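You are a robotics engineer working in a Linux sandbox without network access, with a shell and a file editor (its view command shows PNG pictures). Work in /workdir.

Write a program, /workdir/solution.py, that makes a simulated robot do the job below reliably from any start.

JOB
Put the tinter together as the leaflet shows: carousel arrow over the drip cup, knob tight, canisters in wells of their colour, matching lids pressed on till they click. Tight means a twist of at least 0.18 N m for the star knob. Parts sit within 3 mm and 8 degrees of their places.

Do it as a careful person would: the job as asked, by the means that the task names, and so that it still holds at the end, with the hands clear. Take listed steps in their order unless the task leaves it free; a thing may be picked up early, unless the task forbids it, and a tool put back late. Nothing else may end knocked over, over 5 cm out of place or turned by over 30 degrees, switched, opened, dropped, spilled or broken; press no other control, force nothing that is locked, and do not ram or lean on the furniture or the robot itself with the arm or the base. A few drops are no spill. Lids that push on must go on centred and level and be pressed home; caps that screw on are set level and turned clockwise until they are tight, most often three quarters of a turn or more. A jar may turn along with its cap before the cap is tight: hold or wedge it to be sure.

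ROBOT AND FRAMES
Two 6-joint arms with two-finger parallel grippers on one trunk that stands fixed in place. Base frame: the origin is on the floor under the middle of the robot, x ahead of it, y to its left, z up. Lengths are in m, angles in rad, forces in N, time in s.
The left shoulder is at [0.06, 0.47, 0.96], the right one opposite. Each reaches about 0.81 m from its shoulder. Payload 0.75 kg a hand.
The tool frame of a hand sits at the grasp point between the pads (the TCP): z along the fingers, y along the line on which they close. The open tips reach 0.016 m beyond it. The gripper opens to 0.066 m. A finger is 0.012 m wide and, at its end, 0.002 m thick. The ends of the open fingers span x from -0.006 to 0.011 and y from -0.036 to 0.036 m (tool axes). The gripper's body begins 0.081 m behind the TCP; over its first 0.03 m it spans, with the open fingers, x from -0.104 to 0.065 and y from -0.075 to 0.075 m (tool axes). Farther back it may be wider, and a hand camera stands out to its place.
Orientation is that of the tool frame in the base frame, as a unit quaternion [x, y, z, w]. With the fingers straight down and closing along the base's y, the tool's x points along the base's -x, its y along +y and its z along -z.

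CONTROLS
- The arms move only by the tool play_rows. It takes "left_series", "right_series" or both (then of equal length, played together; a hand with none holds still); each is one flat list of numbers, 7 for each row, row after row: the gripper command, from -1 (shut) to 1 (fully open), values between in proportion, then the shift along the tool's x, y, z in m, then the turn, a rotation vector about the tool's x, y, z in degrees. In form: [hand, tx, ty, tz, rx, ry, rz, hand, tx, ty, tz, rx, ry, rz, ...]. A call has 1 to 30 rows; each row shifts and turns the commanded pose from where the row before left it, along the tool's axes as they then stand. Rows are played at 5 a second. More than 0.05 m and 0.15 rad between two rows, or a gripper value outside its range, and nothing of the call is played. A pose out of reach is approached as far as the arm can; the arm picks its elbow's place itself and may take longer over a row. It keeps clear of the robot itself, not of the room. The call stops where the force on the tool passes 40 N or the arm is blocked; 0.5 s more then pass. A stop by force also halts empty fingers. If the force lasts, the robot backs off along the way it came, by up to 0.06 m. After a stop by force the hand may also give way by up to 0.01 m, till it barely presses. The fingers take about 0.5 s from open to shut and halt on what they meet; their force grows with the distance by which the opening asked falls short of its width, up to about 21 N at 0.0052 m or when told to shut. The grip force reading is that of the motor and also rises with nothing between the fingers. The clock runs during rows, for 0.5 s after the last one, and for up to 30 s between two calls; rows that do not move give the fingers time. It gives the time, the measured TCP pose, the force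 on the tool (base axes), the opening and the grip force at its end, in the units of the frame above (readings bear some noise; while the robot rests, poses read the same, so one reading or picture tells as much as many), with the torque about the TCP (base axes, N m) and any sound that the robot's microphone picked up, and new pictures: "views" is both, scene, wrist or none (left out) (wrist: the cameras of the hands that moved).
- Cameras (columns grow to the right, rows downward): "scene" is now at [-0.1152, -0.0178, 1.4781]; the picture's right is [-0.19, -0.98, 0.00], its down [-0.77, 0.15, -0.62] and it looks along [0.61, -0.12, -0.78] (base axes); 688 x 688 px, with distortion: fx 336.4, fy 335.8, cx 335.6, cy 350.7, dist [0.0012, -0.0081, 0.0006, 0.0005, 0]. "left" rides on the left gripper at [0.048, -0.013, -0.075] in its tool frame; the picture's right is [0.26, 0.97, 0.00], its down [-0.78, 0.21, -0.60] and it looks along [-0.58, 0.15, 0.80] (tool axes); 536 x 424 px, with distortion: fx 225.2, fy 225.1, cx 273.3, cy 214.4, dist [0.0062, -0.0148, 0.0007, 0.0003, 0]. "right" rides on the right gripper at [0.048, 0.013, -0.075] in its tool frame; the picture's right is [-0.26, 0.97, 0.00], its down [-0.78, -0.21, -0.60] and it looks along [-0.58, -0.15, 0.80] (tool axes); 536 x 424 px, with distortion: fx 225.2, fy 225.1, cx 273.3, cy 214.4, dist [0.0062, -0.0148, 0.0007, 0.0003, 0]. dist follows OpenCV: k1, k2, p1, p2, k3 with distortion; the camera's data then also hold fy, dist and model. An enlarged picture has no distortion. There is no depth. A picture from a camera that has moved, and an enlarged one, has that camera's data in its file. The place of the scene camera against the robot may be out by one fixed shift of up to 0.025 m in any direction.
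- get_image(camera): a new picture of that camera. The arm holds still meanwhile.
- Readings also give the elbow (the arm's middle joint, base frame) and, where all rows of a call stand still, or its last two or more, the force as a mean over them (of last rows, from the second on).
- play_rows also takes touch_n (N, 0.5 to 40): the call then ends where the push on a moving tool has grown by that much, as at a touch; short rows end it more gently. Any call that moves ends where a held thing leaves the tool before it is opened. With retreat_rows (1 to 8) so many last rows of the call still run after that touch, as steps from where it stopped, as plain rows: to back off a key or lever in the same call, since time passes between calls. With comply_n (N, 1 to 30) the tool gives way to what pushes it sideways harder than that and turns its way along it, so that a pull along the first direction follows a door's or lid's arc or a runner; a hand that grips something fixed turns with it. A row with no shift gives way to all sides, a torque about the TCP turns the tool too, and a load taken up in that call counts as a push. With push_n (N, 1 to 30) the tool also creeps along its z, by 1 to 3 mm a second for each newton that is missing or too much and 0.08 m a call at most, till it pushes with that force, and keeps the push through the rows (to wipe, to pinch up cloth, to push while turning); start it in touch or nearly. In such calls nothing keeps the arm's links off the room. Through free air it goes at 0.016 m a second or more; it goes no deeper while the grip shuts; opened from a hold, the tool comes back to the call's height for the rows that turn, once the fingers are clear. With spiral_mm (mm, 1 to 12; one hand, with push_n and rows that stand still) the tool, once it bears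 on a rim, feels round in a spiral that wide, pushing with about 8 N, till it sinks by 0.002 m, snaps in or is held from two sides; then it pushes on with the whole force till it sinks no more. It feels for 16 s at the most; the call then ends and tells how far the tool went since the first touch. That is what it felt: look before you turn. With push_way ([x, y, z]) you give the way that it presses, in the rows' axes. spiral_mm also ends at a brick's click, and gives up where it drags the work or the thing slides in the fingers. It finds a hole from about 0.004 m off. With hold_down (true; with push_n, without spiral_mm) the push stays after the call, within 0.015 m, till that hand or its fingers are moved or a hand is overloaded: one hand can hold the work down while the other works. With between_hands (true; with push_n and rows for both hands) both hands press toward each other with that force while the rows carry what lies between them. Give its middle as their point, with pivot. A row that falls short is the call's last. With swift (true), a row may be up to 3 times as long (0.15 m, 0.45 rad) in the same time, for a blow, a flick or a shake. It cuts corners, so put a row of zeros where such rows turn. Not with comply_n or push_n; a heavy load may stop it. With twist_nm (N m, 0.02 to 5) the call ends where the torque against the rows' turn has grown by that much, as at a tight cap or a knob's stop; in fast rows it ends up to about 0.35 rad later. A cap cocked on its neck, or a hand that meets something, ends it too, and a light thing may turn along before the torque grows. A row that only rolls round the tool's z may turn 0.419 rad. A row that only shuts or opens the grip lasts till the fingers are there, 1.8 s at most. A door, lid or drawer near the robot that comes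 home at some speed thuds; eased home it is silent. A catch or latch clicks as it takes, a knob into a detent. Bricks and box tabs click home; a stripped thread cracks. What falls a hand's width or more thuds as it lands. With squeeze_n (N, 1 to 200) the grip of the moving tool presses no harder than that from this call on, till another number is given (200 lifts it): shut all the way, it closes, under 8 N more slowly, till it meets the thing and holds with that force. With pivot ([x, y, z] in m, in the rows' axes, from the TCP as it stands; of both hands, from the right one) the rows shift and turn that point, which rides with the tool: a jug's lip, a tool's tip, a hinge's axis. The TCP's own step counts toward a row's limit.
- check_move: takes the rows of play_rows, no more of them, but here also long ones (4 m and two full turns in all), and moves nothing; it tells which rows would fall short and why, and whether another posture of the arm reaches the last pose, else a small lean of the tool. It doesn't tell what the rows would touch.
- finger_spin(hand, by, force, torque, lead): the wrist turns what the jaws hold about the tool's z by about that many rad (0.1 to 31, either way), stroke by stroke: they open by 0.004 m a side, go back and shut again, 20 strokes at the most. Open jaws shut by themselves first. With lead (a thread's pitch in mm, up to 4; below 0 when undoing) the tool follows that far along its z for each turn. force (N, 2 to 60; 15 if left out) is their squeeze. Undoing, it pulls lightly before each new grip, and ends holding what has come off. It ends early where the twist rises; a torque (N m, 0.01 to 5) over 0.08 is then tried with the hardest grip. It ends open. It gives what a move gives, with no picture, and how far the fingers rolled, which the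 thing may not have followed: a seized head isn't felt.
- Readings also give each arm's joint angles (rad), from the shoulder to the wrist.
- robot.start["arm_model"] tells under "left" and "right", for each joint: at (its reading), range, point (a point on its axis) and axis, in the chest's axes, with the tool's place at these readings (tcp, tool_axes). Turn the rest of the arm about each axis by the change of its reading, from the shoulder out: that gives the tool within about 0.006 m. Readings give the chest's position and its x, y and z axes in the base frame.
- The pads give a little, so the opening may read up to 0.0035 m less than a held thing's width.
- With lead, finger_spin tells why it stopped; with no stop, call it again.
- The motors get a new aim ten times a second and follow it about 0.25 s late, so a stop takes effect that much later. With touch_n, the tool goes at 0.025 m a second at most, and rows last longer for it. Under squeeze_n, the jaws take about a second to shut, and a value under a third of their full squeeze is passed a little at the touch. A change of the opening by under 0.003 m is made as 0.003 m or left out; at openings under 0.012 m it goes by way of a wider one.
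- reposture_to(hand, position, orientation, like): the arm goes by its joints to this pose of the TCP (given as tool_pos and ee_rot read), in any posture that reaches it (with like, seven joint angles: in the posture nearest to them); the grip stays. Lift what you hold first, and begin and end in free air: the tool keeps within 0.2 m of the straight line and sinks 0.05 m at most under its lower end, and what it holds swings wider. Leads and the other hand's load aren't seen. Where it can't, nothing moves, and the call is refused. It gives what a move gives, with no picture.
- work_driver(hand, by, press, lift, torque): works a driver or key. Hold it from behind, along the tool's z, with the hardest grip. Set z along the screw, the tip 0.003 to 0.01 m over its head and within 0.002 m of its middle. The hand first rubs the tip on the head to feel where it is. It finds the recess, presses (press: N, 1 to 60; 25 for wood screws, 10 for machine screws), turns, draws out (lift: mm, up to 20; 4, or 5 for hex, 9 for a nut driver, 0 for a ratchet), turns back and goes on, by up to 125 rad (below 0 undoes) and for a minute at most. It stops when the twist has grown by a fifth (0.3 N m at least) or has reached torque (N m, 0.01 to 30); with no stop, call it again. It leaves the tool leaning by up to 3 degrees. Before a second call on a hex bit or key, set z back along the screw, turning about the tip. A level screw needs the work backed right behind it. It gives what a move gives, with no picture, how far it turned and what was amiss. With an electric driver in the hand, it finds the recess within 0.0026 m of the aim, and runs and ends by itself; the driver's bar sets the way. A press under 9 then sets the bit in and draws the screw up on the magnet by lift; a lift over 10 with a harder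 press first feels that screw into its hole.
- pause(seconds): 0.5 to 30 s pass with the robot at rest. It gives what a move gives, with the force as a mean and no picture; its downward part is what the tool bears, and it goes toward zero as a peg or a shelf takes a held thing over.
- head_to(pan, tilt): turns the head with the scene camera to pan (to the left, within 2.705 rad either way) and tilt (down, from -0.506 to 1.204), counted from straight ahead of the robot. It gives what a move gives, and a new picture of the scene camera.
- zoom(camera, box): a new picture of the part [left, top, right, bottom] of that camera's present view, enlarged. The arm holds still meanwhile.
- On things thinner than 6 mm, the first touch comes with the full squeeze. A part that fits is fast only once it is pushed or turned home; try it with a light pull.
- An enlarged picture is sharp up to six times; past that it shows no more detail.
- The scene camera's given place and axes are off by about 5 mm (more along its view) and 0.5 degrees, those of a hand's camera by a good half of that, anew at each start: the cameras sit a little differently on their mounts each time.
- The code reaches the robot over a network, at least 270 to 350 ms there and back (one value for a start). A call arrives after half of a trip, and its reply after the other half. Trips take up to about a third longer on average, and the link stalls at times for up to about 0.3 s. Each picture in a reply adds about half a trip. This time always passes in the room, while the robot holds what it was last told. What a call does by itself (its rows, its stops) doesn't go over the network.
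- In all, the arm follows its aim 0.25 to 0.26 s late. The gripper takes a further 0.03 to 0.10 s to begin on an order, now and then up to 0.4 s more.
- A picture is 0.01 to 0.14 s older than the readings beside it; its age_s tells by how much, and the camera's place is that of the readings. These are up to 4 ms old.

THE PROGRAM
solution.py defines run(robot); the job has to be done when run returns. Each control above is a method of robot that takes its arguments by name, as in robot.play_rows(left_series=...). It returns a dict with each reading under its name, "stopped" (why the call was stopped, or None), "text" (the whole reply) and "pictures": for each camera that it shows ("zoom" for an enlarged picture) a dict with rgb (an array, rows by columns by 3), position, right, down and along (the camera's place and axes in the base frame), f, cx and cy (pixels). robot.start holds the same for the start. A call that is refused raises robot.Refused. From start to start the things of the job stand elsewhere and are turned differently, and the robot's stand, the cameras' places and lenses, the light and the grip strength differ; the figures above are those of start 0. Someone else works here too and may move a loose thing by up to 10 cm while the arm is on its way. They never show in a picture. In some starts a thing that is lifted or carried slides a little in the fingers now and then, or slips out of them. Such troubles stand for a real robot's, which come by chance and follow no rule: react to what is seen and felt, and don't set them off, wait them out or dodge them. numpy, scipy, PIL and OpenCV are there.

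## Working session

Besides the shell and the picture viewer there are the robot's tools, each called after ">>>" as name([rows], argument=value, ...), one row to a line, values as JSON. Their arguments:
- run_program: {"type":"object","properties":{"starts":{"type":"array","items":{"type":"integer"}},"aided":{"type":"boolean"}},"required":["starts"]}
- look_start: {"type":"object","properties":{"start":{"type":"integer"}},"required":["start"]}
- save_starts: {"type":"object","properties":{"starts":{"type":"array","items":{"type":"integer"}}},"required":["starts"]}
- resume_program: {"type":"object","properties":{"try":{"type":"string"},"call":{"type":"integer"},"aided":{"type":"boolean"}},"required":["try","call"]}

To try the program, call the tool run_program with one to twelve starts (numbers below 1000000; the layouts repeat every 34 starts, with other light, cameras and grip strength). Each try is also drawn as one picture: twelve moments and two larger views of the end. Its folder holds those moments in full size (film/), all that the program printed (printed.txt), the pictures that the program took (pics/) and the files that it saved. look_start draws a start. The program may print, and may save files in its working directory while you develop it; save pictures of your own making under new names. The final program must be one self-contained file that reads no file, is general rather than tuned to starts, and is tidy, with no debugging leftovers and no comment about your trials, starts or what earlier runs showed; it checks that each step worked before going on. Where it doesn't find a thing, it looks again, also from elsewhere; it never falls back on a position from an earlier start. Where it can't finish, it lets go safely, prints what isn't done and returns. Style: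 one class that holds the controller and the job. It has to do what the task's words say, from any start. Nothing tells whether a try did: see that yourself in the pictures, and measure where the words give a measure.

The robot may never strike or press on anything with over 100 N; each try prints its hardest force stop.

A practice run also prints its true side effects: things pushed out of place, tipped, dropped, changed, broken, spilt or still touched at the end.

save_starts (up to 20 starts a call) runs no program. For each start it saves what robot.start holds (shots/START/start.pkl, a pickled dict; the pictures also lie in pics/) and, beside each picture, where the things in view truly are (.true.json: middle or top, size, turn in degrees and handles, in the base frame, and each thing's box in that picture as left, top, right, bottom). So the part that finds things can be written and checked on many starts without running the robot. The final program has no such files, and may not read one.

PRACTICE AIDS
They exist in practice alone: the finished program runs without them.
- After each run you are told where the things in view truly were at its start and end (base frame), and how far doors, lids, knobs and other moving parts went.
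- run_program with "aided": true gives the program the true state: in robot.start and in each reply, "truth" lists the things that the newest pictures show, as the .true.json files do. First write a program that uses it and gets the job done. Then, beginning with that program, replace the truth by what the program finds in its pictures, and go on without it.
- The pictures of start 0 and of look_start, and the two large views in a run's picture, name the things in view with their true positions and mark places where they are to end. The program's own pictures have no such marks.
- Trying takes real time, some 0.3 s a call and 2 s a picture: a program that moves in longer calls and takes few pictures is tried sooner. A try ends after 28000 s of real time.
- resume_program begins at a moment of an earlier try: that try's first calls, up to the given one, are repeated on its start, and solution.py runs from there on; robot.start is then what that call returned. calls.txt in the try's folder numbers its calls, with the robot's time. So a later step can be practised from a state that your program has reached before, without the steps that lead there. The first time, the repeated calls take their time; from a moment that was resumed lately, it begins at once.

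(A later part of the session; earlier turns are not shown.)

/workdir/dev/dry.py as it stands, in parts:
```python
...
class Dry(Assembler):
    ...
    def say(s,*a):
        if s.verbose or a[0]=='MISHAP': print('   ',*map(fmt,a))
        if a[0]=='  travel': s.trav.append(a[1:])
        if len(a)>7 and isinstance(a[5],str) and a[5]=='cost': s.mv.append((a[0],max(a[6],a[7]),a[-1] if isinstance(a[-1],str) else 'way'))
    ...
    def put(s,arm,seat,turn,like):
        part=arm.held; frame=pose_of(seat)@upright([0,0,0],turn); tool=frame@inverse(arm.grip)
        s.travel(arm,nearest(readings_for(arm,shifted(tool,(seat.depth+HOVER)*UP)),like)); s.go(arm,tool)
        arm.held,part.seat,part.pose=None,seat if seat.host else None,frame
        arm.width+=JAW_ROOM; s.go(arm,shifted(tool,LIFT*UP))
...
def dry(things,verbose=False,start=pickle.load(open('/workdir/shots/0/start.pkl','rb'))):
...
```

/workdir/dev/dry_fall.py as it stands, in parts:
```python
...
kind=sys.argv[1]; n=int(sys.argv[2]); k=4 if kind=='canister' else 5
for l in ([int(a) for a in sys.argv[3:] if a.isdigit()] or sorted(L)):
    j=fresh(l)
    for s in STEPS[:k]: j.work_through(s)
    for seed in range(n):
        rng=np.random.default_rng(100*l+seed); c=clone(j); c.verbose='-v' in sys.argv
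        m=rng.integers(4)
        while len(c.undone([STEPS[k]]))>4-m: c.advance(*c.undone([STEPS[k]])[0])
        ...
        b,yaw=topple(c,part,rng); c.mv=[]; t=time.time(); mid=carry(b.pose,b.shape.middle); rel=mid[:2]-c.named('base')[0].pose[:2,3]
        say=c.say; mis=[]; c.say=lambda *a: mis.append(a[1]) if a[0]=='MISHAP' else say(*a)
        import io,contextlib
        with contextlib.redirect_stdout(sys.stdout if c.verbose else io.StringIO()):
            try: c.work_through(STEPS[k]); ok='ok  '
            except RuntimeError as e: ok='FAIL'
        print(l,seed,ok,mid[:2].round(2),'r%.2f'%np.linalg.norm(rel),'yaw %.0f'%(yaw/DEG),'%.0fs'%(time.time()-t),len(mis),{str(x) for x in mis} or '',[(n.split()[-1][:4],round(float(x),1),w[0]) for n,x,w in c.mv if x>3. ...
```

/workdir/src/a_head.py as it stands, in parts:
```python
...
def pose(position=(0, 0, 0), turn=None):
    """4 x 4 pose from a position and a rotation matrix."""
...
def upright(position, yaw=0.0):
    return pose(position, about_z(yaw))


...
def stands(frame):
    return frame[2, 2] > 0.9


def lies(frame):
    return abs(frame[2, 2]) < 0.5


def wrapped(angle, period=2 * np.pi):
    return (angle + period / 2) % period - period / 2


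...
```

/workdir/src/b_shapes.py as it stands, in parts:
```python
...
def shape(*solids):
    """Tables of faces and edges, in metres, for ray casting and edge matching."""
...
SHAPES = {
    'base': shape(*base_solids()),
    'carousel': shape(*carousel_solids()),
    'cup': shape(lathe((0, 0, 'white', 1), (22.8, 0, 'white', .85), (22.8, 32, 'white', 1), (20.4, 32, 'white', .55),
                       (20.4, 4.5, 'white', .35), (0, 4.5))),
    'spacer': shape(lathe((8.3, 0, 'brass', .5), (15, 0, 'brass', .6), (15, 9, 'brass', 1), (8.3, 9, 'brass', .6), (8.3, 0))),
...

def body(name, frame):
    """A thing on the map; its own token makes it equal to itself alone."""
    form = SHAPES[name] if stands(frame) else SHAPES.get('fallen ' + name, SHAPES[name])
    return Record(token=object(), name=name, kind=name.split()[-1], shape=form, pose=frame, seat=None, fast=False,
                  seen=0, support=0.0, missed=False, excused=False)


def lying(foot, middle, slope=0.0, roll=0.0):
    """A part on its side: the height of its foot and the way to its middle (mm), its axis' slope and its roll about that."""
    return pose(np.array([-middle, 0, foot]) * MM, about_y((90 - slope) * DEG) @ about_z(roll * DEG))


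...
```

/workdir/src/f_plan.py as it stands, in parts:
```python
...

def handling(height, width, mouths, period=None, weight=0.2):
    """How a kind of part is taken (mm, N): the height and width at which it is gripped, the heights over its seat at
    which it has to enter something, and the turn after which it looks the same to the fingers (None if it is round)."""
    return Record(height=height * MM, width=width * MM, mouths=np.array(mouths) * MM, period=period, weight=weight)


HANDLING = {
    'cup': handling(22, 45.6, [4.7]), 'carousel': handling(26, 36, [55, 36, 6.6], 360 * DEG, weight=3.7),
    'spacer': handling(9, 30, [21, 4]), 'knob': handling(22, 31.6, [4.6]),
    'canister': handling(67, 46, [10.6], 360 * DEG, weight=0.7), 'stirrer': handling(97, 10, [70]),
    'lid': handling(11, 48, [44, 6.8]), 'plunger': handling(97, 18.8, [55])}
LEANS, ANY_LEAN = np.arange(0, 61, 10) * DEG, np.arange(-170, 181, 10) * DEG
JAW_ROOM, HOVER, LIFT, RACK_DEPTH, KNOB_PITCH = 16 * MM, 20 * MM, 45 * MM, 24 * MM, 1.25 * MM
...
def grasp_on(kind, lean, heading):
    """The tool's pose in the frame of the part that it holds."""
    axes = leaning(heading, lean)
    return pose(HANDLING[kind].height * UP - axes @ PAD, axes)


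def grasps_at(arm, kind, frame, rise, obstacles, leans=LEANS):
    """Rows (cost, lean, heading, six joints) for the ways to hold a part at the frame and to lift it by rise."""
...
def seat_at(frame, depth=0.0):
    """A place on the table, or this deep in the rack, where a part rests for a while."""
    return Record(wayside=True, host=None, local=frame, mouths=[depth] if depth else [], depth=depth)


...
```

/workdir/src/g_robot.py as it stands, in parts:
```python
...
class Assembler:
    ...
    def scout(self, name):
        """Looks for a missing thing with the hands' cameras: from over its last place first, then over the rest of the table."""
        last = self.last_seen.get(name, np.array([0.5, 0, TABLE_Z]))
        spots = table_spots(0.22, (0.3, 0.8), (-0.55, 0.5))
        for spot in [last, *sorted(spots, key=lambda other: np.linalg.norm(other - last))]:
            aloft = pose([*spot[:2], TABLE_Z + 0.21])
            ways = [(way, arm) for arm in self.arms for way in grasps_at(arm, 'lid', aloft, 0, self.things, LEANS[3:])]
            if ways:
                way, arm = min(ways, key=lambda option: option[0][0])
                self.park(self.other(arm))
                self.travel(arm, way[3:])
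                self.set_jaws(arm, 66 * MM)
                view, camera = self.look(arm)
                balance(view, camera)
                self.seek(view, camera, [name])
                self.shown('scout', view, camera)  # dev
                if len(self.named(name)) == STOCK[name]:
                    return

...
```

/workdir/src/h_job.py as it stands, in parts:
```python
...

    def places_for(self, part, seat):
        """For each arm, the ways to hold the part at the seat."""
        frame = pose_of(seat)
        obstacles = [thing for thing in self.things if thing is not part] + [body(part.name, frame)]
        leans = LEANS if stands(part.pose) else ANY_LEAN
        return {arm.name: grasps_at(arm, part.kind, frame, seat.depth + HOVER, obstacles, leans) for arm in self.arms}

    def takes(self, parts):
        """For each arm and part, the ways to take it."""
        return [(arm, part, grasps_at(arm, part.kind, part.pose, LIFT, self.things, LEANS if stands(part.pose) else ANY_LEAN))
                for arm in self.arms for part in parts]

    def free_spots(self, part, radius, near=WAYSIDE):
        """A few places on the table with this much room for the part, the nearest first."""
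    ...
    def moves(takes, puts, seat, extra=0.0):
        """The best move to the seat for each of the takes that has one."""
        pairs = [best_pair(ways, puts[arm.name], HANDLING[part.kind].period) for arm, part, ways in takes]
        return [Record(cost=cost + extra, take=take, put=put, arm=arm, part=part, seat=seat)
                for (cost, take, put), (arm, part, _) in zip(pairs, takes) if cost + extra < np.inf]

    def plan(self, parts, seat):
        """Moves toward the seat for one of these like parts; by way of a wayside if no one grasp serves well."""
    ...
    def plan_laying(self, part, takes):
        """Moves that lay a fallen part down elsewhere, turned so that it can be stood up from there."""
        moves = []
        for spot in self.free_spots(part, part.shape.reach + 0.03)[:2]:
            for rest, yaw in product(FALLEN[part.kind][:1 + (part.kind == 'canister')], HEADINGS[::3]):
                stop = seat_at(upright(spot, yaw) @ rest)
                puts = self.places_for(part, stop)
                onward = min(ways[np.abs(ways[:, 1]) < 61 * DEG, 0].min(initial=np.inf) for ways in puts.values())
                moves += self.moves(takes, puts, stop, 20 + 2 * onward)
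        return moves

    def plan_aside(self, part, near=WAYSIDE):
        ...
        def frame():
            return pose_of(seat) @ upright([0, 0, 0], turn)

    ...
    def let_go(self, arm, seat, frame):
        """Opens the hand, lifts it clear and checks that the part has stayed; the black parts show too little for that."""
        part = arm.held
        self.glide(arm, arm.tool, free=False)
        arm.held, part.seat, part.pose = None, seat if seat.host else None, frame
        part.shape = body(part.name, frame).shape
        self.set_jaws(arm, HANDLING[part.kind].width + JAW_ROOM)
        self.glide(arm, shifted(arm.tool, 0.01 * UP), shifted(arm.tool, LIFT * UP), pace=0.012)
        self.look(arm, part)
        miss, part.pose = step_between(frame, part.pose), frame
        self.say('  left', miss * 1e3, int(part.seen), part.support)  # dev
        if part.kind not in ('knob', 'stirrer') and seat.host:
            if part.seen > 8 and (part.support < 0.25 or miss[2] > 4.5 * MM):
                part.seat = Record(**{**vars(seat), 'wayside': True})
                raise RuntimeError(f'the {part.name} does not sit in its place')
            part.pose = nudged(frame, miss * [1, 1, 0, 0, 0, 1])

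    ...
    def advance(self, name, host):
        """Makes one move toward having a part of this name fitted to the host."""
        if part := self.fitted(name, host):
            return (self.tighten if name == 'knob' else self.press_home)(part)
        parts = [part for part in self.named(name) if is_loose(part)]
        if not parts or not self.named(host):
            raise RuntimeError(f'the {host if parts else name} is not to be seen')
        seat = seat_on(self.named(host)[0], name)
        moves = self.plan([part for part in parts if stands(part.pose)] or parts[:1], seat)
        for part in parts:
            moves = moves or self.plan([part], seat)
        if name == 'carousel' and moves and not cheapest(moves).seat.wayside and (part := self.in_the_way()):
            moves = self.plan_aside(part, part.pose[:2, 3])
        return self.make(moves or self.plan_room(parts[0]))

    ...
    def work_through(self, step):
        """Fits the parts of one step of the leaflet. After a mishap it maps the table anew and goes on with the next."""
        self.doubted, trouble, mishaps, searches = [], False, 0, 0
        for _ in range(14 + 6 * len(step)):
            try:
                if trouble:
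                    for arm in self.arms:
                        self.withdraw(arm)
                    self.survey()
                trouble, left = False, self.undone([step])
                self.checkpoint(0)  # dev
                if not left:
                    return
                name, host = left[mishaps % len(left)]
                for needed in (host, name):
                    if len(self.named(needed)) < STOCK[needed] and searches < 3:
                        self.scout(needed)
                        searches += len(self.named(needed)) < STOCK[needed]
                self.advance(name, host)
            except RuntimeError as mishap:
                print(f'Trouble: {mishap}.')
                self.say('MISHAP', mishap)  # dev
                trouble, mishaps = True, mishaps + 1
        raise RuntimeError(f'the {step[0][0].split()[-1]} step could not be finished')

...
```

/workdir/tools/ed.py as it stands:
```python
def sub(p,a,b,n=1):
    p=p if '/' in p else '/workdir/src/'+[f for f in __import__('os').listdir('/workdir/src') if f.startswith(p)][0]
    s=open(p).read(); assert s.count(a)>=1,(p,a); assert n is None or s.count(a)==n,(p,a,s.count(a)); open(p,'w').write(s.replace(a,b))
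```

```bash
cd /workdir; for r in 033_start119 033_start120; do echo == $r; awk '/checkpoint 4/{f=1} f' runs/$r/trace.txt | grep -v "look \[" | grep -v "  survey" | grep -v "travel\|checkpoint\|above\|seen \[\|PECK" | sed 's/np.float64//g' | cut -c1-200 | awk '!/no hand/ || c++<2' | head -36; ls runs/$r | grep survey | sort -t_ -k2 -n | head -7| tr '\n' ' '; done
```

```text
== 033_start119
174 t251 green canister right lean/heading [30.0 130.0] 130.00 cost 1.24 1.10 [0.0 0.0 1.0 300.0 20.0 740.0]
182 t268   width 44.9 miss [1.2 -0.3 -0.5 0.8 -2.1 -5.8] 129 0.87
186 t273 DROPPING green canister
188 t276 MISHAP the green canister slipped out of the fingers
194 t280   seek green canister
194 t280   seek yellow canister ((0.6), [0.345, -0.062, 0.74], (1.0))
194 t280 red canister right lean/heading [30.0 250.0] 250.00 cost 1.17 1.65 final
202 t298   width 45.2 miss [0.5 0.4 1.7 -2.9 -5.7 2.9] 122 0.90
220 t322   left [-0.8 0.8 0.8 -1.0 -6.3 -8.8] 102 0.83
220 t322 blue canister right lean/heading [40.0 130.0] 130.00 cost 1.23 1.80 final
231 t339   width 44.9 miss [0.9 -0.0 -1.1 1.9 -6.0 -0.1] 132 0.85
235 t344 DROPPING blue canister
237 t347 MISHAP the blue canister slipped out of the fingers
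243 t351   seek green canister ((0.28), [0.325, -0.126, 0.763], (0.0))
243 t351   seek blue canister ((0.36), [0.309, -0.471, 0.763], (-0.0)) ((0.36), [0.309, -0.471, 0.763], (-0.0))
243 t351 yellow canister right lean/heading [20.0 220.0] 220.00 cost 1.36 1.42 final
252 t370   width 44.9 miss [-0.2 0.1 1.0 2.5 2.0 2.6] 119 0.87
270 t394   left [0.8 -0.1 0.5 3.4 -0.1 -2.4] 103 0.84
270 t394 MISHAP no hand can bring the part to its place
277 t431 blue canister right lean/heading [40.0 280.0] -80.00 cost 4.85 1.57 [0.0 0.0 1.0 300.0 0.0 740.0]
286 t454   width 44.5 miss [0.8 -0.8 -0.5 -0.9 -6.0 0.6] 154 0.67
302 t474   left [0.3 -1.0 0.1 0.8 -2.2 2.3] 103 0.80
302 t474 blue canister left lean/heading [20.0 320.0] -40.00 cost 1.30 1.17 [0.0 0.0 1.0 360.0 100.0 740.0]
315 t500   width 44.9 miss [0.0 0.4 0.1 0.9 2.3 -1.6] 135 0.80
330 t517   left [-0.4 0.3 0.2 -0.8 -6.1 -0.3] 114 0.93
330 t517 blue canister right lean/heading [40.0 130.0] 130.00 cost 1.40 1.98 final
340 t534   width 44.9 miss [0.4 0.3 -0.6 2.8 -5.6 4.6] 127 0.85
357 t556   left [1.0 -1.1 0.6 2.5 2.9 -1.2] 109 0.86
357 t556 MISHAP no hand can bring the part to its place
survey_7.jpg survey_194.jpg survey_243.jpg survey_277.jpg survey_364.jpg survey_367.jpg survey_370.jpg == 033_start120
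173 t242 green canister right lean/heading [50.0 10.0] 10.00 cost 2.36 2.36 final
182 t258   width 44.6 miss [-0.1 -0.2 0.9 -0.6 -3.3 2.9] 125 0.80
186 t263 DROPPING green canister
188 t266 MISHAP the green canister slipped out of the fingers
195 t273   seek green canister ((0.07), [0.546, -0.126, 0.763], (0.0))
195 t273 red canister right lean/heading [30.0 250.0] 250.00 cost 1.18 1.80 final
203 t289   width 45.0 miss [1.7 -1.6 -0.2 -4.9 -4.4 -2.3] 134 0.88
221 t312   left [-0.8 -0.4 0.7 2.5 -4.3 -6.6] 112 0.86
221 t312 blue canister right lean/heading [40.0 120.0] 120.00 cost 1.12 1.89 final
232 t328   width 45.0 miss [-1.6 0.5 -0.7 0.4 6.1 0.4] 130 0.85
236 t333 DROPPING blue canister
238 t336 MISHAP the blue canister slipped out of the fingers
244 t340   seek blue canister ((0.44), [0.336, -0.442, 0.763], (0.0)) ((0.17), [0.373, -0.516, 0.763], (0.0))
244 t340 yellow canister right lean/heading [20.0 220.0] 220.00 cost 1.34 1.49 final
252 t356   width 45.0 miss [1.5 -2.1 2.0 4.8 -3.4 -2.5] 128 0.88
270 t378   left [-0.0 -0.1 0.7 2.9 -4.3 4.8] 104 0.75
270 t378 stirrer right lean/heading [30.0 40.0] 90.00 cost 1.38 1.01 [0.0 0.0 1.0 300.0 80.0 740.0]
279 t393   width 8.4 miss [0.6 1.6 0.5 4.3 0.1 0.4] 20 1.00
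282 t396 DROPPING stirrer
284 t399 MISHAP the stirrer slipped out of the fingers
291 t405   seek stirrer ((0.44), [0.661, -0.181, 0.74], (1.0))
291 t405 blue canister right lean/heading [-50.0 110.0] 110.00 cost 1.37 1.93 [0.0 0.0 1.0 360.0 -60.0 740.0]
298 t424   width 45.0 miss [1.6 -0.3 -1.2 1.8 -2.7 1.7] 174 0.68
314 t445   left [1.3 0.8 0.6 -3.1 11.5 13.2] 118 0.66
314 t445 blue canister right lean/heading [30.0 100.0] 100.00 cost 1.59 2.80 final
323 t458   width 45.0 miss [0.4 1.0 2.0 9.3 0.1 0.9] 123 0.91
340 t479   left [0.5 -1.1 1.2 1.9 -2.8 -9.7] 112 0.88
340 t479 stirrer right lean/heading [30.0 40.0] 90.00 cost 1.40 1.01 [0.0 0.0 1.0 300.0 80.0 740.0]
349 t494   width 8.4 miss [0.2 -0.4 0.2 0.9 -0.3 2.0] 23 1.00
352 t497 DROPPING stirrer
354 t501 MISHAP the stirrer slipped out of the fingers
361 t507   seek stirrer ((0.48), [0.619, -0.21, 0.76], (-0.1)) ((0.45), [0.617, -0.211, 0.76], (-0.1)) ((0.13), [0.59, -0.227, 0.759], (0.1)) ((0.09), [0.595, -0.224, 0.76], (-0.2))
361 t507 MISHAP no hand can bring the part to its place
364 t507 MISHAP no hand can bring the part to its place
survey_7.jpg survey_195.jpg survey_244.jpg survey_291.jpg survey_361.jpg survey_364.jpg survey_367.jpg 
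```

```bash
cd /workdir && python - <<'EOF'
exec(open('/workdir/tools/ed.py').read())
sub('h_',"""        moves = []
        for spot in self.free_spots(part, part.shape.reach + 0.03)[:2]:
            for rest, yaw in product(FALLEN[part.kind][:1 + (part.kind == 'canister')], HEADINGS[::3]):
                stop = seat_at(upright(spot, yaw) @ rest)
                puts = self.places_for(part, stop)
                onward = min(ways[np.abs(ways[:, 1]) < 61 * DEG, 0].min(initial=np.inf) for ways in puts.values())
                moves += self.moves(takes, puts, stop, 20 + 2 * onward)
        return moves
""","""        moves, rest = [], FALLEN[part.kind][0]
        rest = rest @ upright([0, 0, 0], roll_of(part.pose) - roll_of(rest))
        for spot, yaw in product(self.free_spots(part, part.shape.reach + 0.03, (0.4, 0))[:2], HEADINGS[::3]):
            stop = seat_at(upright(spot, yaw) @ rest)
            onward = min(ways[:, 0].min(initial=np.inf) for ways in self.places_for(part, stop, STEEP_LEANS).values())
            if onward < 8:
                moves += self.moves(takes, self.places_for(part, stop), stop, 20 + 2 * onward)
        return moves
""")
sub('h_',"""    def places_for(self, part, seat):""","""    def places_for(self, part, seat, leans=None):""")
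sub('h_',"""        leans = LEANS if stands(part.pose) else ANY_LEAN
        return {arm.name""","""        if leans is None:
            leans = LEANS if stands(part.pose) else ANY_LEAN if lies(frame) else np.r_[-LEANS[1:], LEANS]
        return {arm.name""")
sub('f_',"LEANS, ANY_LEAN = np.arange(0, 61, 10) * DEG, np.arange(-170, 181, 10) * DEG","LEANS, STEEP_LEANS, ANY_LEAN = np.arange(0, 61, 10) * DEG, np.array([-50, -40, 40, 50]) * DEG, HEADINGS - 170 * DEG")
sub('a_',"""def wrapped(""","""def roll_of(frame):
    \"\"\"How far a lying frame is rolled about its z from where its x points down.\"\"\"
    return np.arctan2(frame[2, 1], -frame[2, 0])


def wrapped(""")
sub('h_',"""        for _ in range(14 + 6 * len(step)):
            try:""","""        for _ in range(14 + 6 * len(step)):
            if mishaps > 8 + 2 * len(step):
                break
            try:""")
EOF
sed -i 's/except RuntimeError as e: ok=.FAIL./except RuntimeError as e: ok="FAIL"/' dev/dry_fall.py
python - <<'EOF'
s=open('/workdir/dev/dry_fall.py').read()
s=s.replace("say=c.say; mis=[]; c.say=lambda *a: mis.append(a[1]) if a[0]=='MISHAP' else say(*a)","""say=c.say; mis=[]
        def sy(*a):
            if a[0]!='MISHAP': return say(*a)
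            mis.append(a[1])
            if len(mis)>4: raise RuntimeError('x')
        c.say=sy""")
open('/workdir/dev/dry_fall.py','w').write(s)
EOF
export OMP_NUM_THREADS=1 OPENBLAS_NUM_THREADS=1; (timeout 1700 python dev/dry_fall.py stirrer 3 > /tmp/st.txt 2>&1 &) ; timeout 1700 python dev/dry_fall.py canister 3 > /tmp/ca.txt 2>&1; cat /tmp/st.txt | cut -c1-220; cat /tmp/ca.txt | cut -c1-220
```

```text
Still running in the background as job /tmp/bash_jobs.1000/e2b659dfae78 (pid 7123).
```

```bash
cat /tmp/st.txt | cut -c1-200; echo; cat /tmp/ca.txt | cut -c1-200
```

```text
0 0 ok   [ 0.64 -0.35] r0.24 yaw 97 20s 0  [('stir', 4.6, 'w'), ('stir', 4.1, 'w')]
0 1 ok   [ 0.64 -0.41] r0.30 yaw 342 24s 0  [('stir', 4.0, 'w'), ('stir', 3.9, 'w')]
0 2 FAIL [ 0.58 -0.26] r0.14 yaw 107 14s 5 {'no hand can bring the part to its place'} [('lid', 1.9, 'w'), ('lid', 1.8, 'w')]
1 0 ok   [ 0.65 -0.28] r0.20 yaw 215 2s 0  [('stir', 4.5, 'f')]
1 1 ok   [ 0.68 -0.43] r0.35 yaw 313 23s 0  [('stir', 5.1, 'w'), ('stir', 4.3, 'w')]
1 2 ok   [ 0.57 -0.46] r0.36 yaw 211 10s 0  [('lid', 2.0, 'w'), ('stir', 4.1, 'f')]
2 0 ok   [ 0.65 -0.5 ] r0.39 yaw 239 7s 0  [('stir', 3.5, 'f')]
2 1 ok   [ 0.29 -0.09] r0.26 yaw 193 23s 0  [('stir', 3.9, 'w'), ('stir', 3.9, 'w')]
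2 2 ok   [ 0.6  -0.55] r0.43 yaw 203 27s 0  [('stir', 4.4, 'w'), ('stir', 3.7, 'w')]
3 0 ok   [ 0.56 -0.38] r0.38 yaw 172 8s 0  [('stir', 1.2, 'w'), ('stir', 4.0, 'f')]
3 1 ok   [ 0.62 -0.36] r0.36 yaw 72 25s 0  [('stir', 1.2, 'w'), ('lid', 2.0, 'w'), ('stir', 3.8, 'w'), ('stir', 3.5, 'f')]
3 2 ok   [ 0.67 -0.2 ] r0.23 yaw 254 8s 0  [('stir', 7.8, 'f')]
4 0 FAIL [ 0.61 -0.15] r0.15 yaw 154 7s 5 {'no hand can bring the part to its place'} [('lid', 1.8, 'w')]
4 1 ok   [ 0.61 -0.32] r0.32 yaw 138 10s 0  [('stir', 10.8, 'f')]
4 2 FAIL [ 0.64 -0.29] r0.29 yaw 313 13s 5 {'no hand can bring the part to its place'} [('lid', 2.3, 'w'), ('lid', 2.0, 'w')]
5 0 ok   [ 0.67 -0.37] r0.28 yaw 307 23s 0  [('stir', 6.7, 'w'), ('stir', 3.6, 'w')]
5 1 FAIL [ 0.69 -0.23] r0.18 yaw 26 1s 5 {'no hand can bring the part to its place'} []
5 2 ok   [ 0.61 -0.47] r0.36 yaw 136 5s 0  []
7 0 ok   [ 0.65 -0.41] r0.31 yaw 92 27s 0  [('stir', 8.9, 'w'), ('stir', 3.8, 'w')]
7 1 FAIL [ 0.69 -0.51] r0.41 yaw 343 6s 5 {'no hand can bring the part to its place'} []
7 2 ok   [ 0.64 -0.44] r0.33 yaw 69 27s 0  [('stir', 4.7, 'w'), ('stir', 3.3, 'w')]
8 0 ok   [ 0.66 -0.48] r0.40 yaw 5 20s 0  [('stir', 3.8, 'w'), ('stir', 3.7, 'f')]
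8 1 ok   [ 0.61 -0.38] r0.29 yaw 108 11s 0  [('stir', 6.7, 'f')]
8 2 ok   [ 0.61 -0.39] r0.30 yaw 147 6s 0  []
9 0 FAIL [ 0.65 -0.23] r0.27 yaw 291 10s 5 {'no hand can bring the part to its place'} [('lid', 1.7, 'w'), ('lid', 1.7, 'w')]
9 1 ok   [ 0.63 -0.23] r0.26 yaw 287 17s 0  [('stir', 8.9, 'w'), ('stir', 4.0, 'f')]
9 2 FAIL [ 0.64 -0.2 ] r0.23 yaw 73 12s 5 {'no hand can bring the part to its place'} [('lid', 1.8, 'w'), ('lid', 1.7, 'w')]
10 0 ok   [0.41 0.1 ] r0.18 yaw 217 6s 0  [('stir', 4.6, 'f'), ('stir', 4.2, 'f')]
10 1 ok   [ 0.63 -0.27] r0.27 yaw 6 16s 0  [('stir', 4.3, 'w'), ('stir', 4.0, 'f')]
10 2 ok   [ 0.6  -0.29] r0.28 yaw 129 3s 0  [('stir', 4.9, 'f')]
11 0 FAIL [ 0.67 -0.37] r0.30 yaw 80 9s 5 {'no hand can bring the part to its place'} [('lid', 1.9, 'w')]
11 1 ok   [ 0.67 -0.46] r0.38 yaw 26 19s 0  [('stir', 5.0, 'w')]
11 2 ok   [ 0.63 -0.39] r0.31 yaw 138 4s 0  [('stir', 3.9, 'f')]
12 0 ok   [ 0.68 -0.5 ] r0.31 yaw 16 21s 0  [('stir', 3.5, 'w'), ('stir', 2.9, 'w')]
12 1 ok   [ 0.65 -0.43] r0.23 yaw 71 20s 0  [('stir', 4.1, 'w'), ('stir', 4.0, 'w')]
12 2 ok   [ 0.69 -0.5 ] r0.31 yaw 48 22s 0  [('stir', 5.6, 'w'), ('stir', 3.5, 'w')]
13 0 FAIL [ 0.64 -0.17] r0.20 yaw 34 3s 5 {'no hand can bring the part to its place'} []
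13 1 ok   [ 0.64 -0.43] r0.44 yaw 307 26s 0  [('stir', 1.2, 'w'), ('stir', 3.0, 'w')]
13 2 ok   [ 0.63 -0.28] r0.30 yaw 245 5s 0  [('stir', 4.4, 'f')]
14 0 ok   [ 0.59 -0.37] r0.35 yaw 359 20s 0  [('stir', 3.7, 'f'), ('stir', 3.2, 'w'), ('stir', 3.6, 'f')]
14 1 FAIL [ 0.61 -0.16] r0.15 yaw 111 7s 5 {'no hand can bring the part to its place'} [('lid', 1.8, 'w')]
14 2 ok   [ 0.52 -0.32] r0.29 yaw 155 6s 0  [('stir', 3.7, 'f'), ('stir', 3.6, 'f')]
15 0 ok   [0.35 0.04] r0.24 yaw 31 15s 0  [('stir', 3.6, 'w')]
15 1 ok   [ 0.63 -0.31] r0.22 yaw 354 24s 0  [('stir', 5.5, 'w'), ('stir', 4.2, 'w')]
15 2 FAIL [0.26 0.1 ] r0.34 yaw 123 9s 5 {'no hand can bring the part to its place'} []
16 0 ok   [ 0.64 -0.43] r0.32 yaw 360 27s 0  [('stir', 4.4, 'w'), ('stir', 4.1, 'w')]
16 1 ok   [ 0.63 -0.48] r0.36 yaw 264 11s 0  [('stir', 6.2, 'f')]
16 2 FAIL [ 0.67 -0.37] r0.28 yaw 52 10s 5 {'no hand can bring the part to its place'} [('lid', 1.8, 'w')]
17 0 ok   [ 0.61 -0.45] r0.43 yaw 263 6s 0  [('stir', 3.7, 'f'), ('stir', 5.1, 'f')]
17 1 FAIL [ 0.64 -0.17] r0.18 yaw 132 6s 5 {'no hand can bring the part to its place'} [('lid', 1.8, 'w')]
17 2 ok   [ 0.65 -0.25] r0.26 yaw 91 18s 0  [('stir', 14.7, 'w'), ('stir', 4.3, 'f')]

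0 0 ok   [ 0.34 -0.24] r0.23 yaw 97 22s 0  [('cani', 1.3, 'w'), ('cani', 1.8, 'w')]
0 1 ok   [ 0.3  -0.42] r0.38 yaw 342 13s 0  [('cani', 3.0, 'w')]
0 2 ok   [ 0.28 -0.18] r0.27 yaw 107 23s 0  [('cani', 2.8, 'w'), ('cani', 1.6, 'w')]
1 0 ok   [ 0.31 -0.17] r0.25 yaw 215 24s 0  [('cani', 1.9, 'w'), ('cani', 2.0, 'w')]
1 1 ok   [ 0.4  -0.37] r0.31 yaw 129 13s 0  [('cani', 1.7, 'w')]
1 2 ok   [ 0.37 -0.43] r0.37 yaw 167 11s 0  [('cani', 5.0, 'f')]
2 0 ok   [ 0.36 -0.35] r0.29 yaw 198 17s 0  [('cani', 1.2, 'w'), ('cani', 4.4, 'w')]
2 1 ok   [ 0.41 -0.4 ] r0.31 yaw 187 25s 0  [('cani', 1.9, 'w'), ('cani', 2.0, 'w')]
2 2 ok   [ 0.36 -0.35] r0.30 yaw 160 13s 0  [('cani', 6.3, 'w')]
3 0 ok   [ 0.43 -0.14] r0.19 yaw 202 13s 0  [('cani', 6.2, 'w')]
3 1 ok   [ 0.43 -0.13] r0.18 yaw 72 18s 0  [('cani', 1.8, 'w')]
3 2 ok   [ 0.32 -0.08] r0.25 yaw 254 11s 0  [('cani', 2.6, 'w')]
4 0 ok   [ 0.27 -0.03] r0.27 yaw 220 24s 0  [('cani', 5.9, 'w'), ('cani', 1.8, 'w')]
4 1 ok   [ 0.28 -0.24] r0.33 yaw 138 26s 0  [('cani', 3.0, 'w'), ('cani', 1.8, 'w')]
4 2 ok   [ 0.44 -0.35] r0.35 yaw 313 12s 0  [('cani', 2.0, 'w')]
5 0 ok   [ 0.39 -0.54] r0.46 yaw 307 4s 0  []
5 1 ok   [ 0.31 -0.17] r0.25 yaw 230 12s 0  [('cani', 8.6, 'w')]
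5 2 ok   [ 0.39 -0.3 ] r0.25 yaw 136 25s 0  [('cani', 1.4, 'w'), ('cani', 2.0, 'w')]
7 0 ok   [ 0.34 -0.28] r0.25 yaw 92 27s 0  [('cani', 2.2, 'w'), ('cani', 2.0, 'w')]
7 1 ok   [ 0.36 -0.34] r0.28 yaw 343 15s 0  [('cani', 3.3, 'w')]
7 2 ok   [ 0.32 -0.29] r0.27 yaw 69 28s 0  [('cani', 1.9, 'w'), ('cani', 2.0, 'w')]
8 0 ok   [ 0.34 -0.04] r0.21 yaw 5 22s 0  [('cani', 1.3, 'w'), ('cani', 3.9, 'f')]
8 1 ok   [ 0.31 -0.36] r0.33 yaw 108 30s 0  [('cani', 1.9, 'w'), ('cani', 2.1, 'w')]
8 2 ok   [ 0.33 -0.34] r0.32 yaw 147 29s 0  [('cani', 1.8, 'w'), ('cani', 2.1, 'w')]
9 0 ok   [ 0.41 -0.37] r0.39 yaw 16 14s 0  [('cani', 2.8, 'w'), ('cani', 4.1, 'f')]
9 1 ok   [ 0.39 -0.4 ] r0.42 yaw 337 5s 0  []
9 2 ok   [ 0.31 -0.4 ] r0.46 yaw 217 26s 0  [('cani', 2.6, 'w'), ('cani', 2.7, 'w')]
10 0 ok   [ 0.38 -0.19] r0.25 yaw 217 29s 0  [('cani', 2.8, 'w'), ('cani', 3.7, 'w')]
10 1 ok   [ 0.42 -0.13] r0.18 yaw 6 28s 0  [('cani', 2.0, 'w'), ('cani', 2.2, 'w')]
10 2 ok   [ 0.31 -0.38] r0.44 yaw 129 15s 0  [('cani', 7.7, 'w')]
11 0 ok   [ 0.41 -0.39] r0.32 yaw 80 6s 0  [('cani', 4.1, 'f')]
11 1 ok   [ 0.32 -0.19] r0.24 yaw 26 16s 0  [('cani', 6.4, 'w')]
11 2 ok   [ 0.44 -0.42] r0.33 yaw 19 15s 0  [('cani', 4.1, 'w')]
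12 0 ok   [ 0.48 -0.63] r0.41 yaw 32 13s 0  [('cani', 2.9, 'w')]
12 1 ok   [ 0.32 -0.31] r0.25 yaw 71 11s 0  [('cani', 3.0, 'w')]
12 2 ok   [ 0.45 -0.62] r0.42 yaw 124 15s 0  [('cani', 2.5, 'w')]
13 0 ok   [ 0.33 -0.31] r0.37 yaw 34 4s 0  [('cani', 5.3, 'f')]
13 1 ok   [ 0.33 -0.19] r0.28 yaw 307 20s 0  [('cani', 2.1, 'w')]
13 2 ok   [ 0.4  -0.29] r0.32 yaw 245 16s 0  [('cani', 4.8, 'w')]
14 0 ok   [ 0.41 -0.26] r0.27 yaw 359 15s 0  [('cani', 2.3, 'w')]
14 1 ok   [ 0.33 -0.05] r0.22 yaw 111 17s 0  [('cani', 1.5, 'w')]
14 2 ok   [ 0.45 -0.28] r0.27 yaw 324 15s 0  [('cani', 2.9, 'w')]
15 0 ok   [ 0.45 -0.32] r0.21 yaw 31 15s 0  [('cani', 12.6, 'w')]
15 1 ok   [ 0.41 -0.25] r0.17 yaw 354 24s 0  [('cani', 2.8, 'w'), ('cani', 1.6, 'w')]
15 2 ok   [ 0.39 -0.38] r0.29 yaw 198 29s 0  [('cani', 3.4, 'w'), ('cani', 1.7, 'w')]
16 0 ok   [ 0.36 -0.43] r0.35 yaw 360 13s 0  [('cani', 5.8, 'f')]
16 1 ok   [ 0.36 -0.46] r0.38 yaw 264 7s 0  [('cani', 3.7, 'f')]
16 2 ok   [ 0.38 -0.42] r0.33 yaw 52 15s 0  [('cani', 5.5, 'w')]
```

```bash
cd /workdir && pkill -f dry_fall; grep -n "HANDLING\|grasp_on(\|grasps_at(" src/*.py dev/dry.py dev/harness.py | cut -c1-190
```

```text
src/f_plan.py:11:HANDLING = {
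src/f_plan.py:29:    return thing.kind in HANDLING and (thing.seat is None or thing.seat.wayside)
src/f_plan.py:46:def grasp_on(kind, lean, heading):
src/f_plan.py:49:    return pose(HANDLING[kind].height * UP - axes @ PAD, axes)
src/f_plan.py:52:def grasps_at(arm, kind, frame, rise, obstacles, leans=LEANS):
src/f_plan.py:58:        tool = frame @ grasp_on(kind, lean, heading)
src/f_plan.py:66:                gaps = gaps_to(obstacles, hand_points(arm, q, HANDLING[kind].width + JAW_ROOM))
src/f_plan.py:99:    return Record(wayside=wayside, host=host, local=local, mouths=HANDLING[kind].mouths, depth=HANDLING[kind].mouths[0])
src/g_robot.py:48:        give, friction = give_and_friction(arm.link, q, (HANDLING[arm.held.kind].weight if arm.held else 0) - push)
src/g_robot.py:75:        if arm.held and ('left the tool' in (reply['stopped'] or '') or arm.width < HANDLING[arm.held.kind].width - 6 * MM):
src/g_robot.py:263:            ways = [(way, arm) for arm in self.arms for way in grasps_at(arm, 'lid', aloft, 0, self.things, LEANS[3:])]
src/g_robot.py:320:        slide = spread(1.5, .4, 1, .3, 1, 2, axes, -HANDLING[part.kind].height * start[:3, 2])
src/h_job.py:10:        return {arm.name: grasps_at(arm, part.kind, frame, seat.depth + HOVER, obstacles, leans) for arm in self.arms}
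src/h_job.py:14:        return [(arm, part, grasps_at(arm, part.kind, part.pose, LIFT, self.things, LEANS if stands(part.pose) else ANY_LEAN))
src/h_job.py:39:        pairs = [best_pair(ways, puts[arm.name], HANDLING[part.kind].period) for arm, part, ways in takes]
src/h_job.py:45:        part, takes, period = parts[0], self.takes(parts), HANDLING[parts[0].kind].period
src/h_job.py:92:            ways = grasps_at(arm, 'knob', knob.pose, LIFT, self.things, np.r_[-LEANS[2:], LEANS[2:]])
src/h_job.py:112:                costs = [grasps_at(arm, part.kind, part.pose, LIFT, self.things + top)[:, 0].min(initial=99) for arm in self.arms]
src/h_job.py:140:        data = HANDLING[part.kind]
src/h_job.py:143:            tool = part.pose @ grasp_on(part.kind, *way[1:3])
src/h_job.py:218:        self.set_jaws(arm, HANDLING[part.kind].width + JAW_ROOM)
src/h_job.py:247:            return pose(knob.pose[:3, 3], axes) @ grasp_on('knob', way[1], way[2] - turn)
src/h_job.py:252:        self.approach(arm, knob, grasp, way[3:], HANDLING['knob'].width + JAW_ROOM)
src/h_job.py:256:            if abs(arm.width - HANDLING['knob'].width) > 5 * MM:
src/h_job.py:324:                self.swing(arm, self.raised(arm, arm.joints, HANDLING[arm.held.kind].mouths[0] + HOVER))
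dev/dry.py:21:        tool=part.pose@grasp_on(part.kind,*way[1:3]); s.park(s.other(arm))
dev/dry.py:23:        arm.width=HANDLING[part.kind].width; arm.held,arm.grip=part,inverse(arm.tool)@part.pose
dev/dry.py:34:        s.travel(arm,nearest(readings_for(arm,shifted(knob.pose@grasp_on('knob',*way[1:3]),LIFT*UP)),way[3:]))
```

```bash
cd /workdir && python - <<'EOF'
exec(open('/workdir/tools/ed.py').read())
import re
s=open('src/f_plan.py').read()
a=s.index("def handling("); b=s.index("LEANS, STEEP_LEANS")
block=s[a:b]; open('src/f_plan.py','w').write(s[:a]+s[b:])
s=open('src/b_shapes.py').read()
a=s.index("def body("); b=s.index("def lying(")
s=s[:a]+block+"""MID_SHAFT = handling(55, 10, [70])


def body(name, frame):
    \"\"\"A thing on the map; its own token makes it equal to itself alone.\"\"\"
    thing = Record(token=object(), name=name, kind=name.split()[-1], seat=None, fast=False, seen=0, support=0.0,
                   missed=False, excused=False)
    settle(thing, frame)
    return thing


def settle(thing, frame):
    \"\"\"Gives a thing its pose, with the looks that go with it and its usual grip.\"\"\"
    thing.pose, thing.handling = frame, HANDLING.get(thing.kind)
    thing.shape = SHAPES.get(thing.name if stands(frame) else 'fallen ' + thing.name, SHAPES[thing.name])


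"""+s[b:]
open('src/b_shapes.py','w').write(s)
sub('f_',"def grasp_on(kind, lean, heading):","def grasp_on(part, lean, heading):")
sub('f_',"pose(HANDLING[kind].height * UP","pose(part.handling.height * UP")
sub('f_',"def grasps_at(arm, kind, frame,","def grasps_at(arm, part, frame,")
sub('f_',"grasp_on(kind, lean, heading)","grasp_on(part, lean, heading)")
sub('f_',"HANDLING[kind].width + JAW_ROOM","part.handling.width + JAW_ROOM")
for f in ('src/g_robot.py','src/h_job.py','dev/dry.py'):
    s=open(f).read()
    s=re.sub(r"HANDLING\[(part|arm\.held|parts\[0\])\.kind\]",r"\1.handling",s)
    s=s.replace("HANDLING['knob']","knob.handling").replace("grasp_on('knob'","grasp_on(knob").replace("grasps_at(arm, 'knob'","grasps_at(arm, knob")
    s=s.replace("grasp_on(part.kind","grasp_on(part").replace("grasps_at(arm, part.kind","grasps_at(arm, part")
    open(f,'w').write(s)
sub('g_',"""            aloft = pose([*spot[:2], TABLE_Z + 0.21])
            ways = [(way, arm) for arm in self.arms for way in grasps_at(arm, 'lid', aloft, 0, self.things, LEANS[3:])]""",
"""            aloft = body('cup', pose([*spot[:2], TABLE_Z + 0.2]))
            ways = [(way, arm) for arm in self.arms for way in grasps_at(arm, aloft, aloft.pose, 0, self.things, LEANS[3:])]""")
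sub('h_',"""        arm.held, part.seat, part.pose = None, seat if seat.host else None, frame
        part.shape = body(part.name, frame).shape
""","""        arm.held, part.seat = None, seat if seat.host else None
        settle(part, frame)
""")
sub('dev/dry.py',"arm.held,part.seat,part.pose=None,seat if seat.host else None,frame","arm.held,part.seat=None,seat if seat.host else None; settle(part,frame)")
sub('h_',"""        moves = self.plan([part for part in parts if stands(part.pose)] or parts[:1], seat)
        for part in parts:
            moves = moves or self.plan([part], seat)
""","""        moves = self.plan([part for part in parts if stands(part.pose)], seat)
        for part, grip in product(parts, [HANDLING[parts[0].kind]] + [MID_SHAFT] * (name == 'stirrer')):
            if not moves and not stands(part.pose):
                part.handling = grip
                moves = self.plan([part], seat)
""")
sub('h_',"""        part, takes, period = parts[0], self.takes(parts), parts[0].handling.period
        if not any(len(ways) for _, _, ways in takes):
            return []
""","""        takes = self.takes(parts)
        if not any(len(ways) for _, _, ways in takes):
            return []
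        part, period = parts[0], parts[0].handling.period
""")
s=open('dev/dry_fall.py').read()
s=s.replace("    for seed in range(n):\n","    for seed in range(n):\n        if ONLY and (l,seed) not in ONLY: continue\n").replace("for l in ([int","ONLY=[tuple(map(int,a.split(','))) for a in sys.argv if ',' in a]\nfor l in (sorted({o[0] for o in ONLY}) or [int")
open('dev/dry_fall.py','w').write(s)
EOF
export OMP_NUM_THREADS=1 OPENBLAS_NUM_THREADS=1; (timeout 550 python dev/dry_fall.py stirrer 3 0,2 4,0 4,2 5,1 7,1 9,0 9,2 > /tmp/st.txt 2>&1 &) ; timeout 550 python dev/dry_fall.py stirrer 3 11,0 13,0 14,1 15,2 16,2 17,1 > /tmp/ca.txt 2>&1; sleep 45; cat /tmp/st.txt /tmp/ca.txt | cut -c1-220
```

```text
0 2 ok   [ 0.58 -0.26] r0.14 yaw 107 28s 0  [('stir', 3.5, 'w'), ('stir', 3.3, 'w')]
4 0 FAIL [ 0.61 -0.15] r0.15 yaw 154 68s 5 {'no hand can bring the part to its place'} [('lid', 1.8, 'w')]
4 2 ok   [ 0.64 -0.29] r0.29 yaw 313 18s 0  [('stir', 4.4, 'w'), ('stir', 4.5, 'f')]
5 1 FAIL [ 0.69 -0.23] r0.18 yaw 26 2s 5 {'no hand can bring the part to its place'} []
7 1 ok   [ 0.69 -0.51] r0.41 yaw 343 34s 0  [('stir', 4.2, 'w'), ('stir', 4.0, 'w')]
9 0 ok   [ 0.65 -0.23] r0.27 yaw 291 18s 0  [('stir', 6.4, 'w')]
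9 2 FAIL [ 0.64 -0.2 ] r0.23 yaw 73 77s 5 {'no hand can bring the part to its place'} [('lid', 1.8, 'w'), ('lid', 1.7, 'w')]
11 0 ok   [ 0.67 -0.37] r0.30 yaw 80 22s 0  [('stir', 10.2, 'w')]
13 0 ok   [ 0.64 -0.17] r0.20 yaw 34 19s 0  [('stir', 4.9, 'w')]
14 1 ok   [ 0.61 -0.16] r0.15 yaw 111 15s 0  [('stir', 5.4, 'w')]
15 2 ok   [0.26 0.1 ] r0.34 yaw 123 31s 0  [('stir', 9.3, 'w'), ('stir', 3.5, 'w')]
16 2 FAIL [ 0.67 -0.37] r0.28 yaw 52 67s 5 {'no hand can bring the part to its place'} [('lid', 1.8, 'w')]
17 1 FAIL [ 0.64 -0.17] r0.18 yaw 132 6s 5 {'no hand can bring the part to its place'} [('lid', 1.8, 'w')]
```

```bash
cd /workdir && ls && ls src && wc -l src/* && cat tools/build.py && cat dev/cfg.json
```

```text
dev
final.py
pics
runs
shots
solution.py
src
start0
tools
a_head.py
b_shapes.py
c_vision.py
d_search.py
e_arm.py
f_plan.py
g_robot.py
h_job.py
  108 src/a_head.py
  165 src/b_shapes.py
  281 src/c_vision.py
  237 src/d_search.py
  146 src/e_arm.py
  111 src/f_plan.py
  328 src/g_robot.py
  395 src/h_job.py
 1771 total
import glob,re
src=''.join(open(f).read() for f in sorted(glob.glob('/workdir/src/[a-y]_*.py')))
out=''.join(l for l in src.splitlines(True) if not l.rstrip().endswith('# dev'))
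open('/workdir/final.py','w').write(out)
compile(out,'final.py','exec'); print(len(out.splitlines()),'lines, longest',max(map(len,out.splitlines())))
{"until":12,"loose":true,"dropfrom":16,"drop":{"green canister":[20],"blue canister":[-20],"stirrer":[0,0,null,0]}}
```

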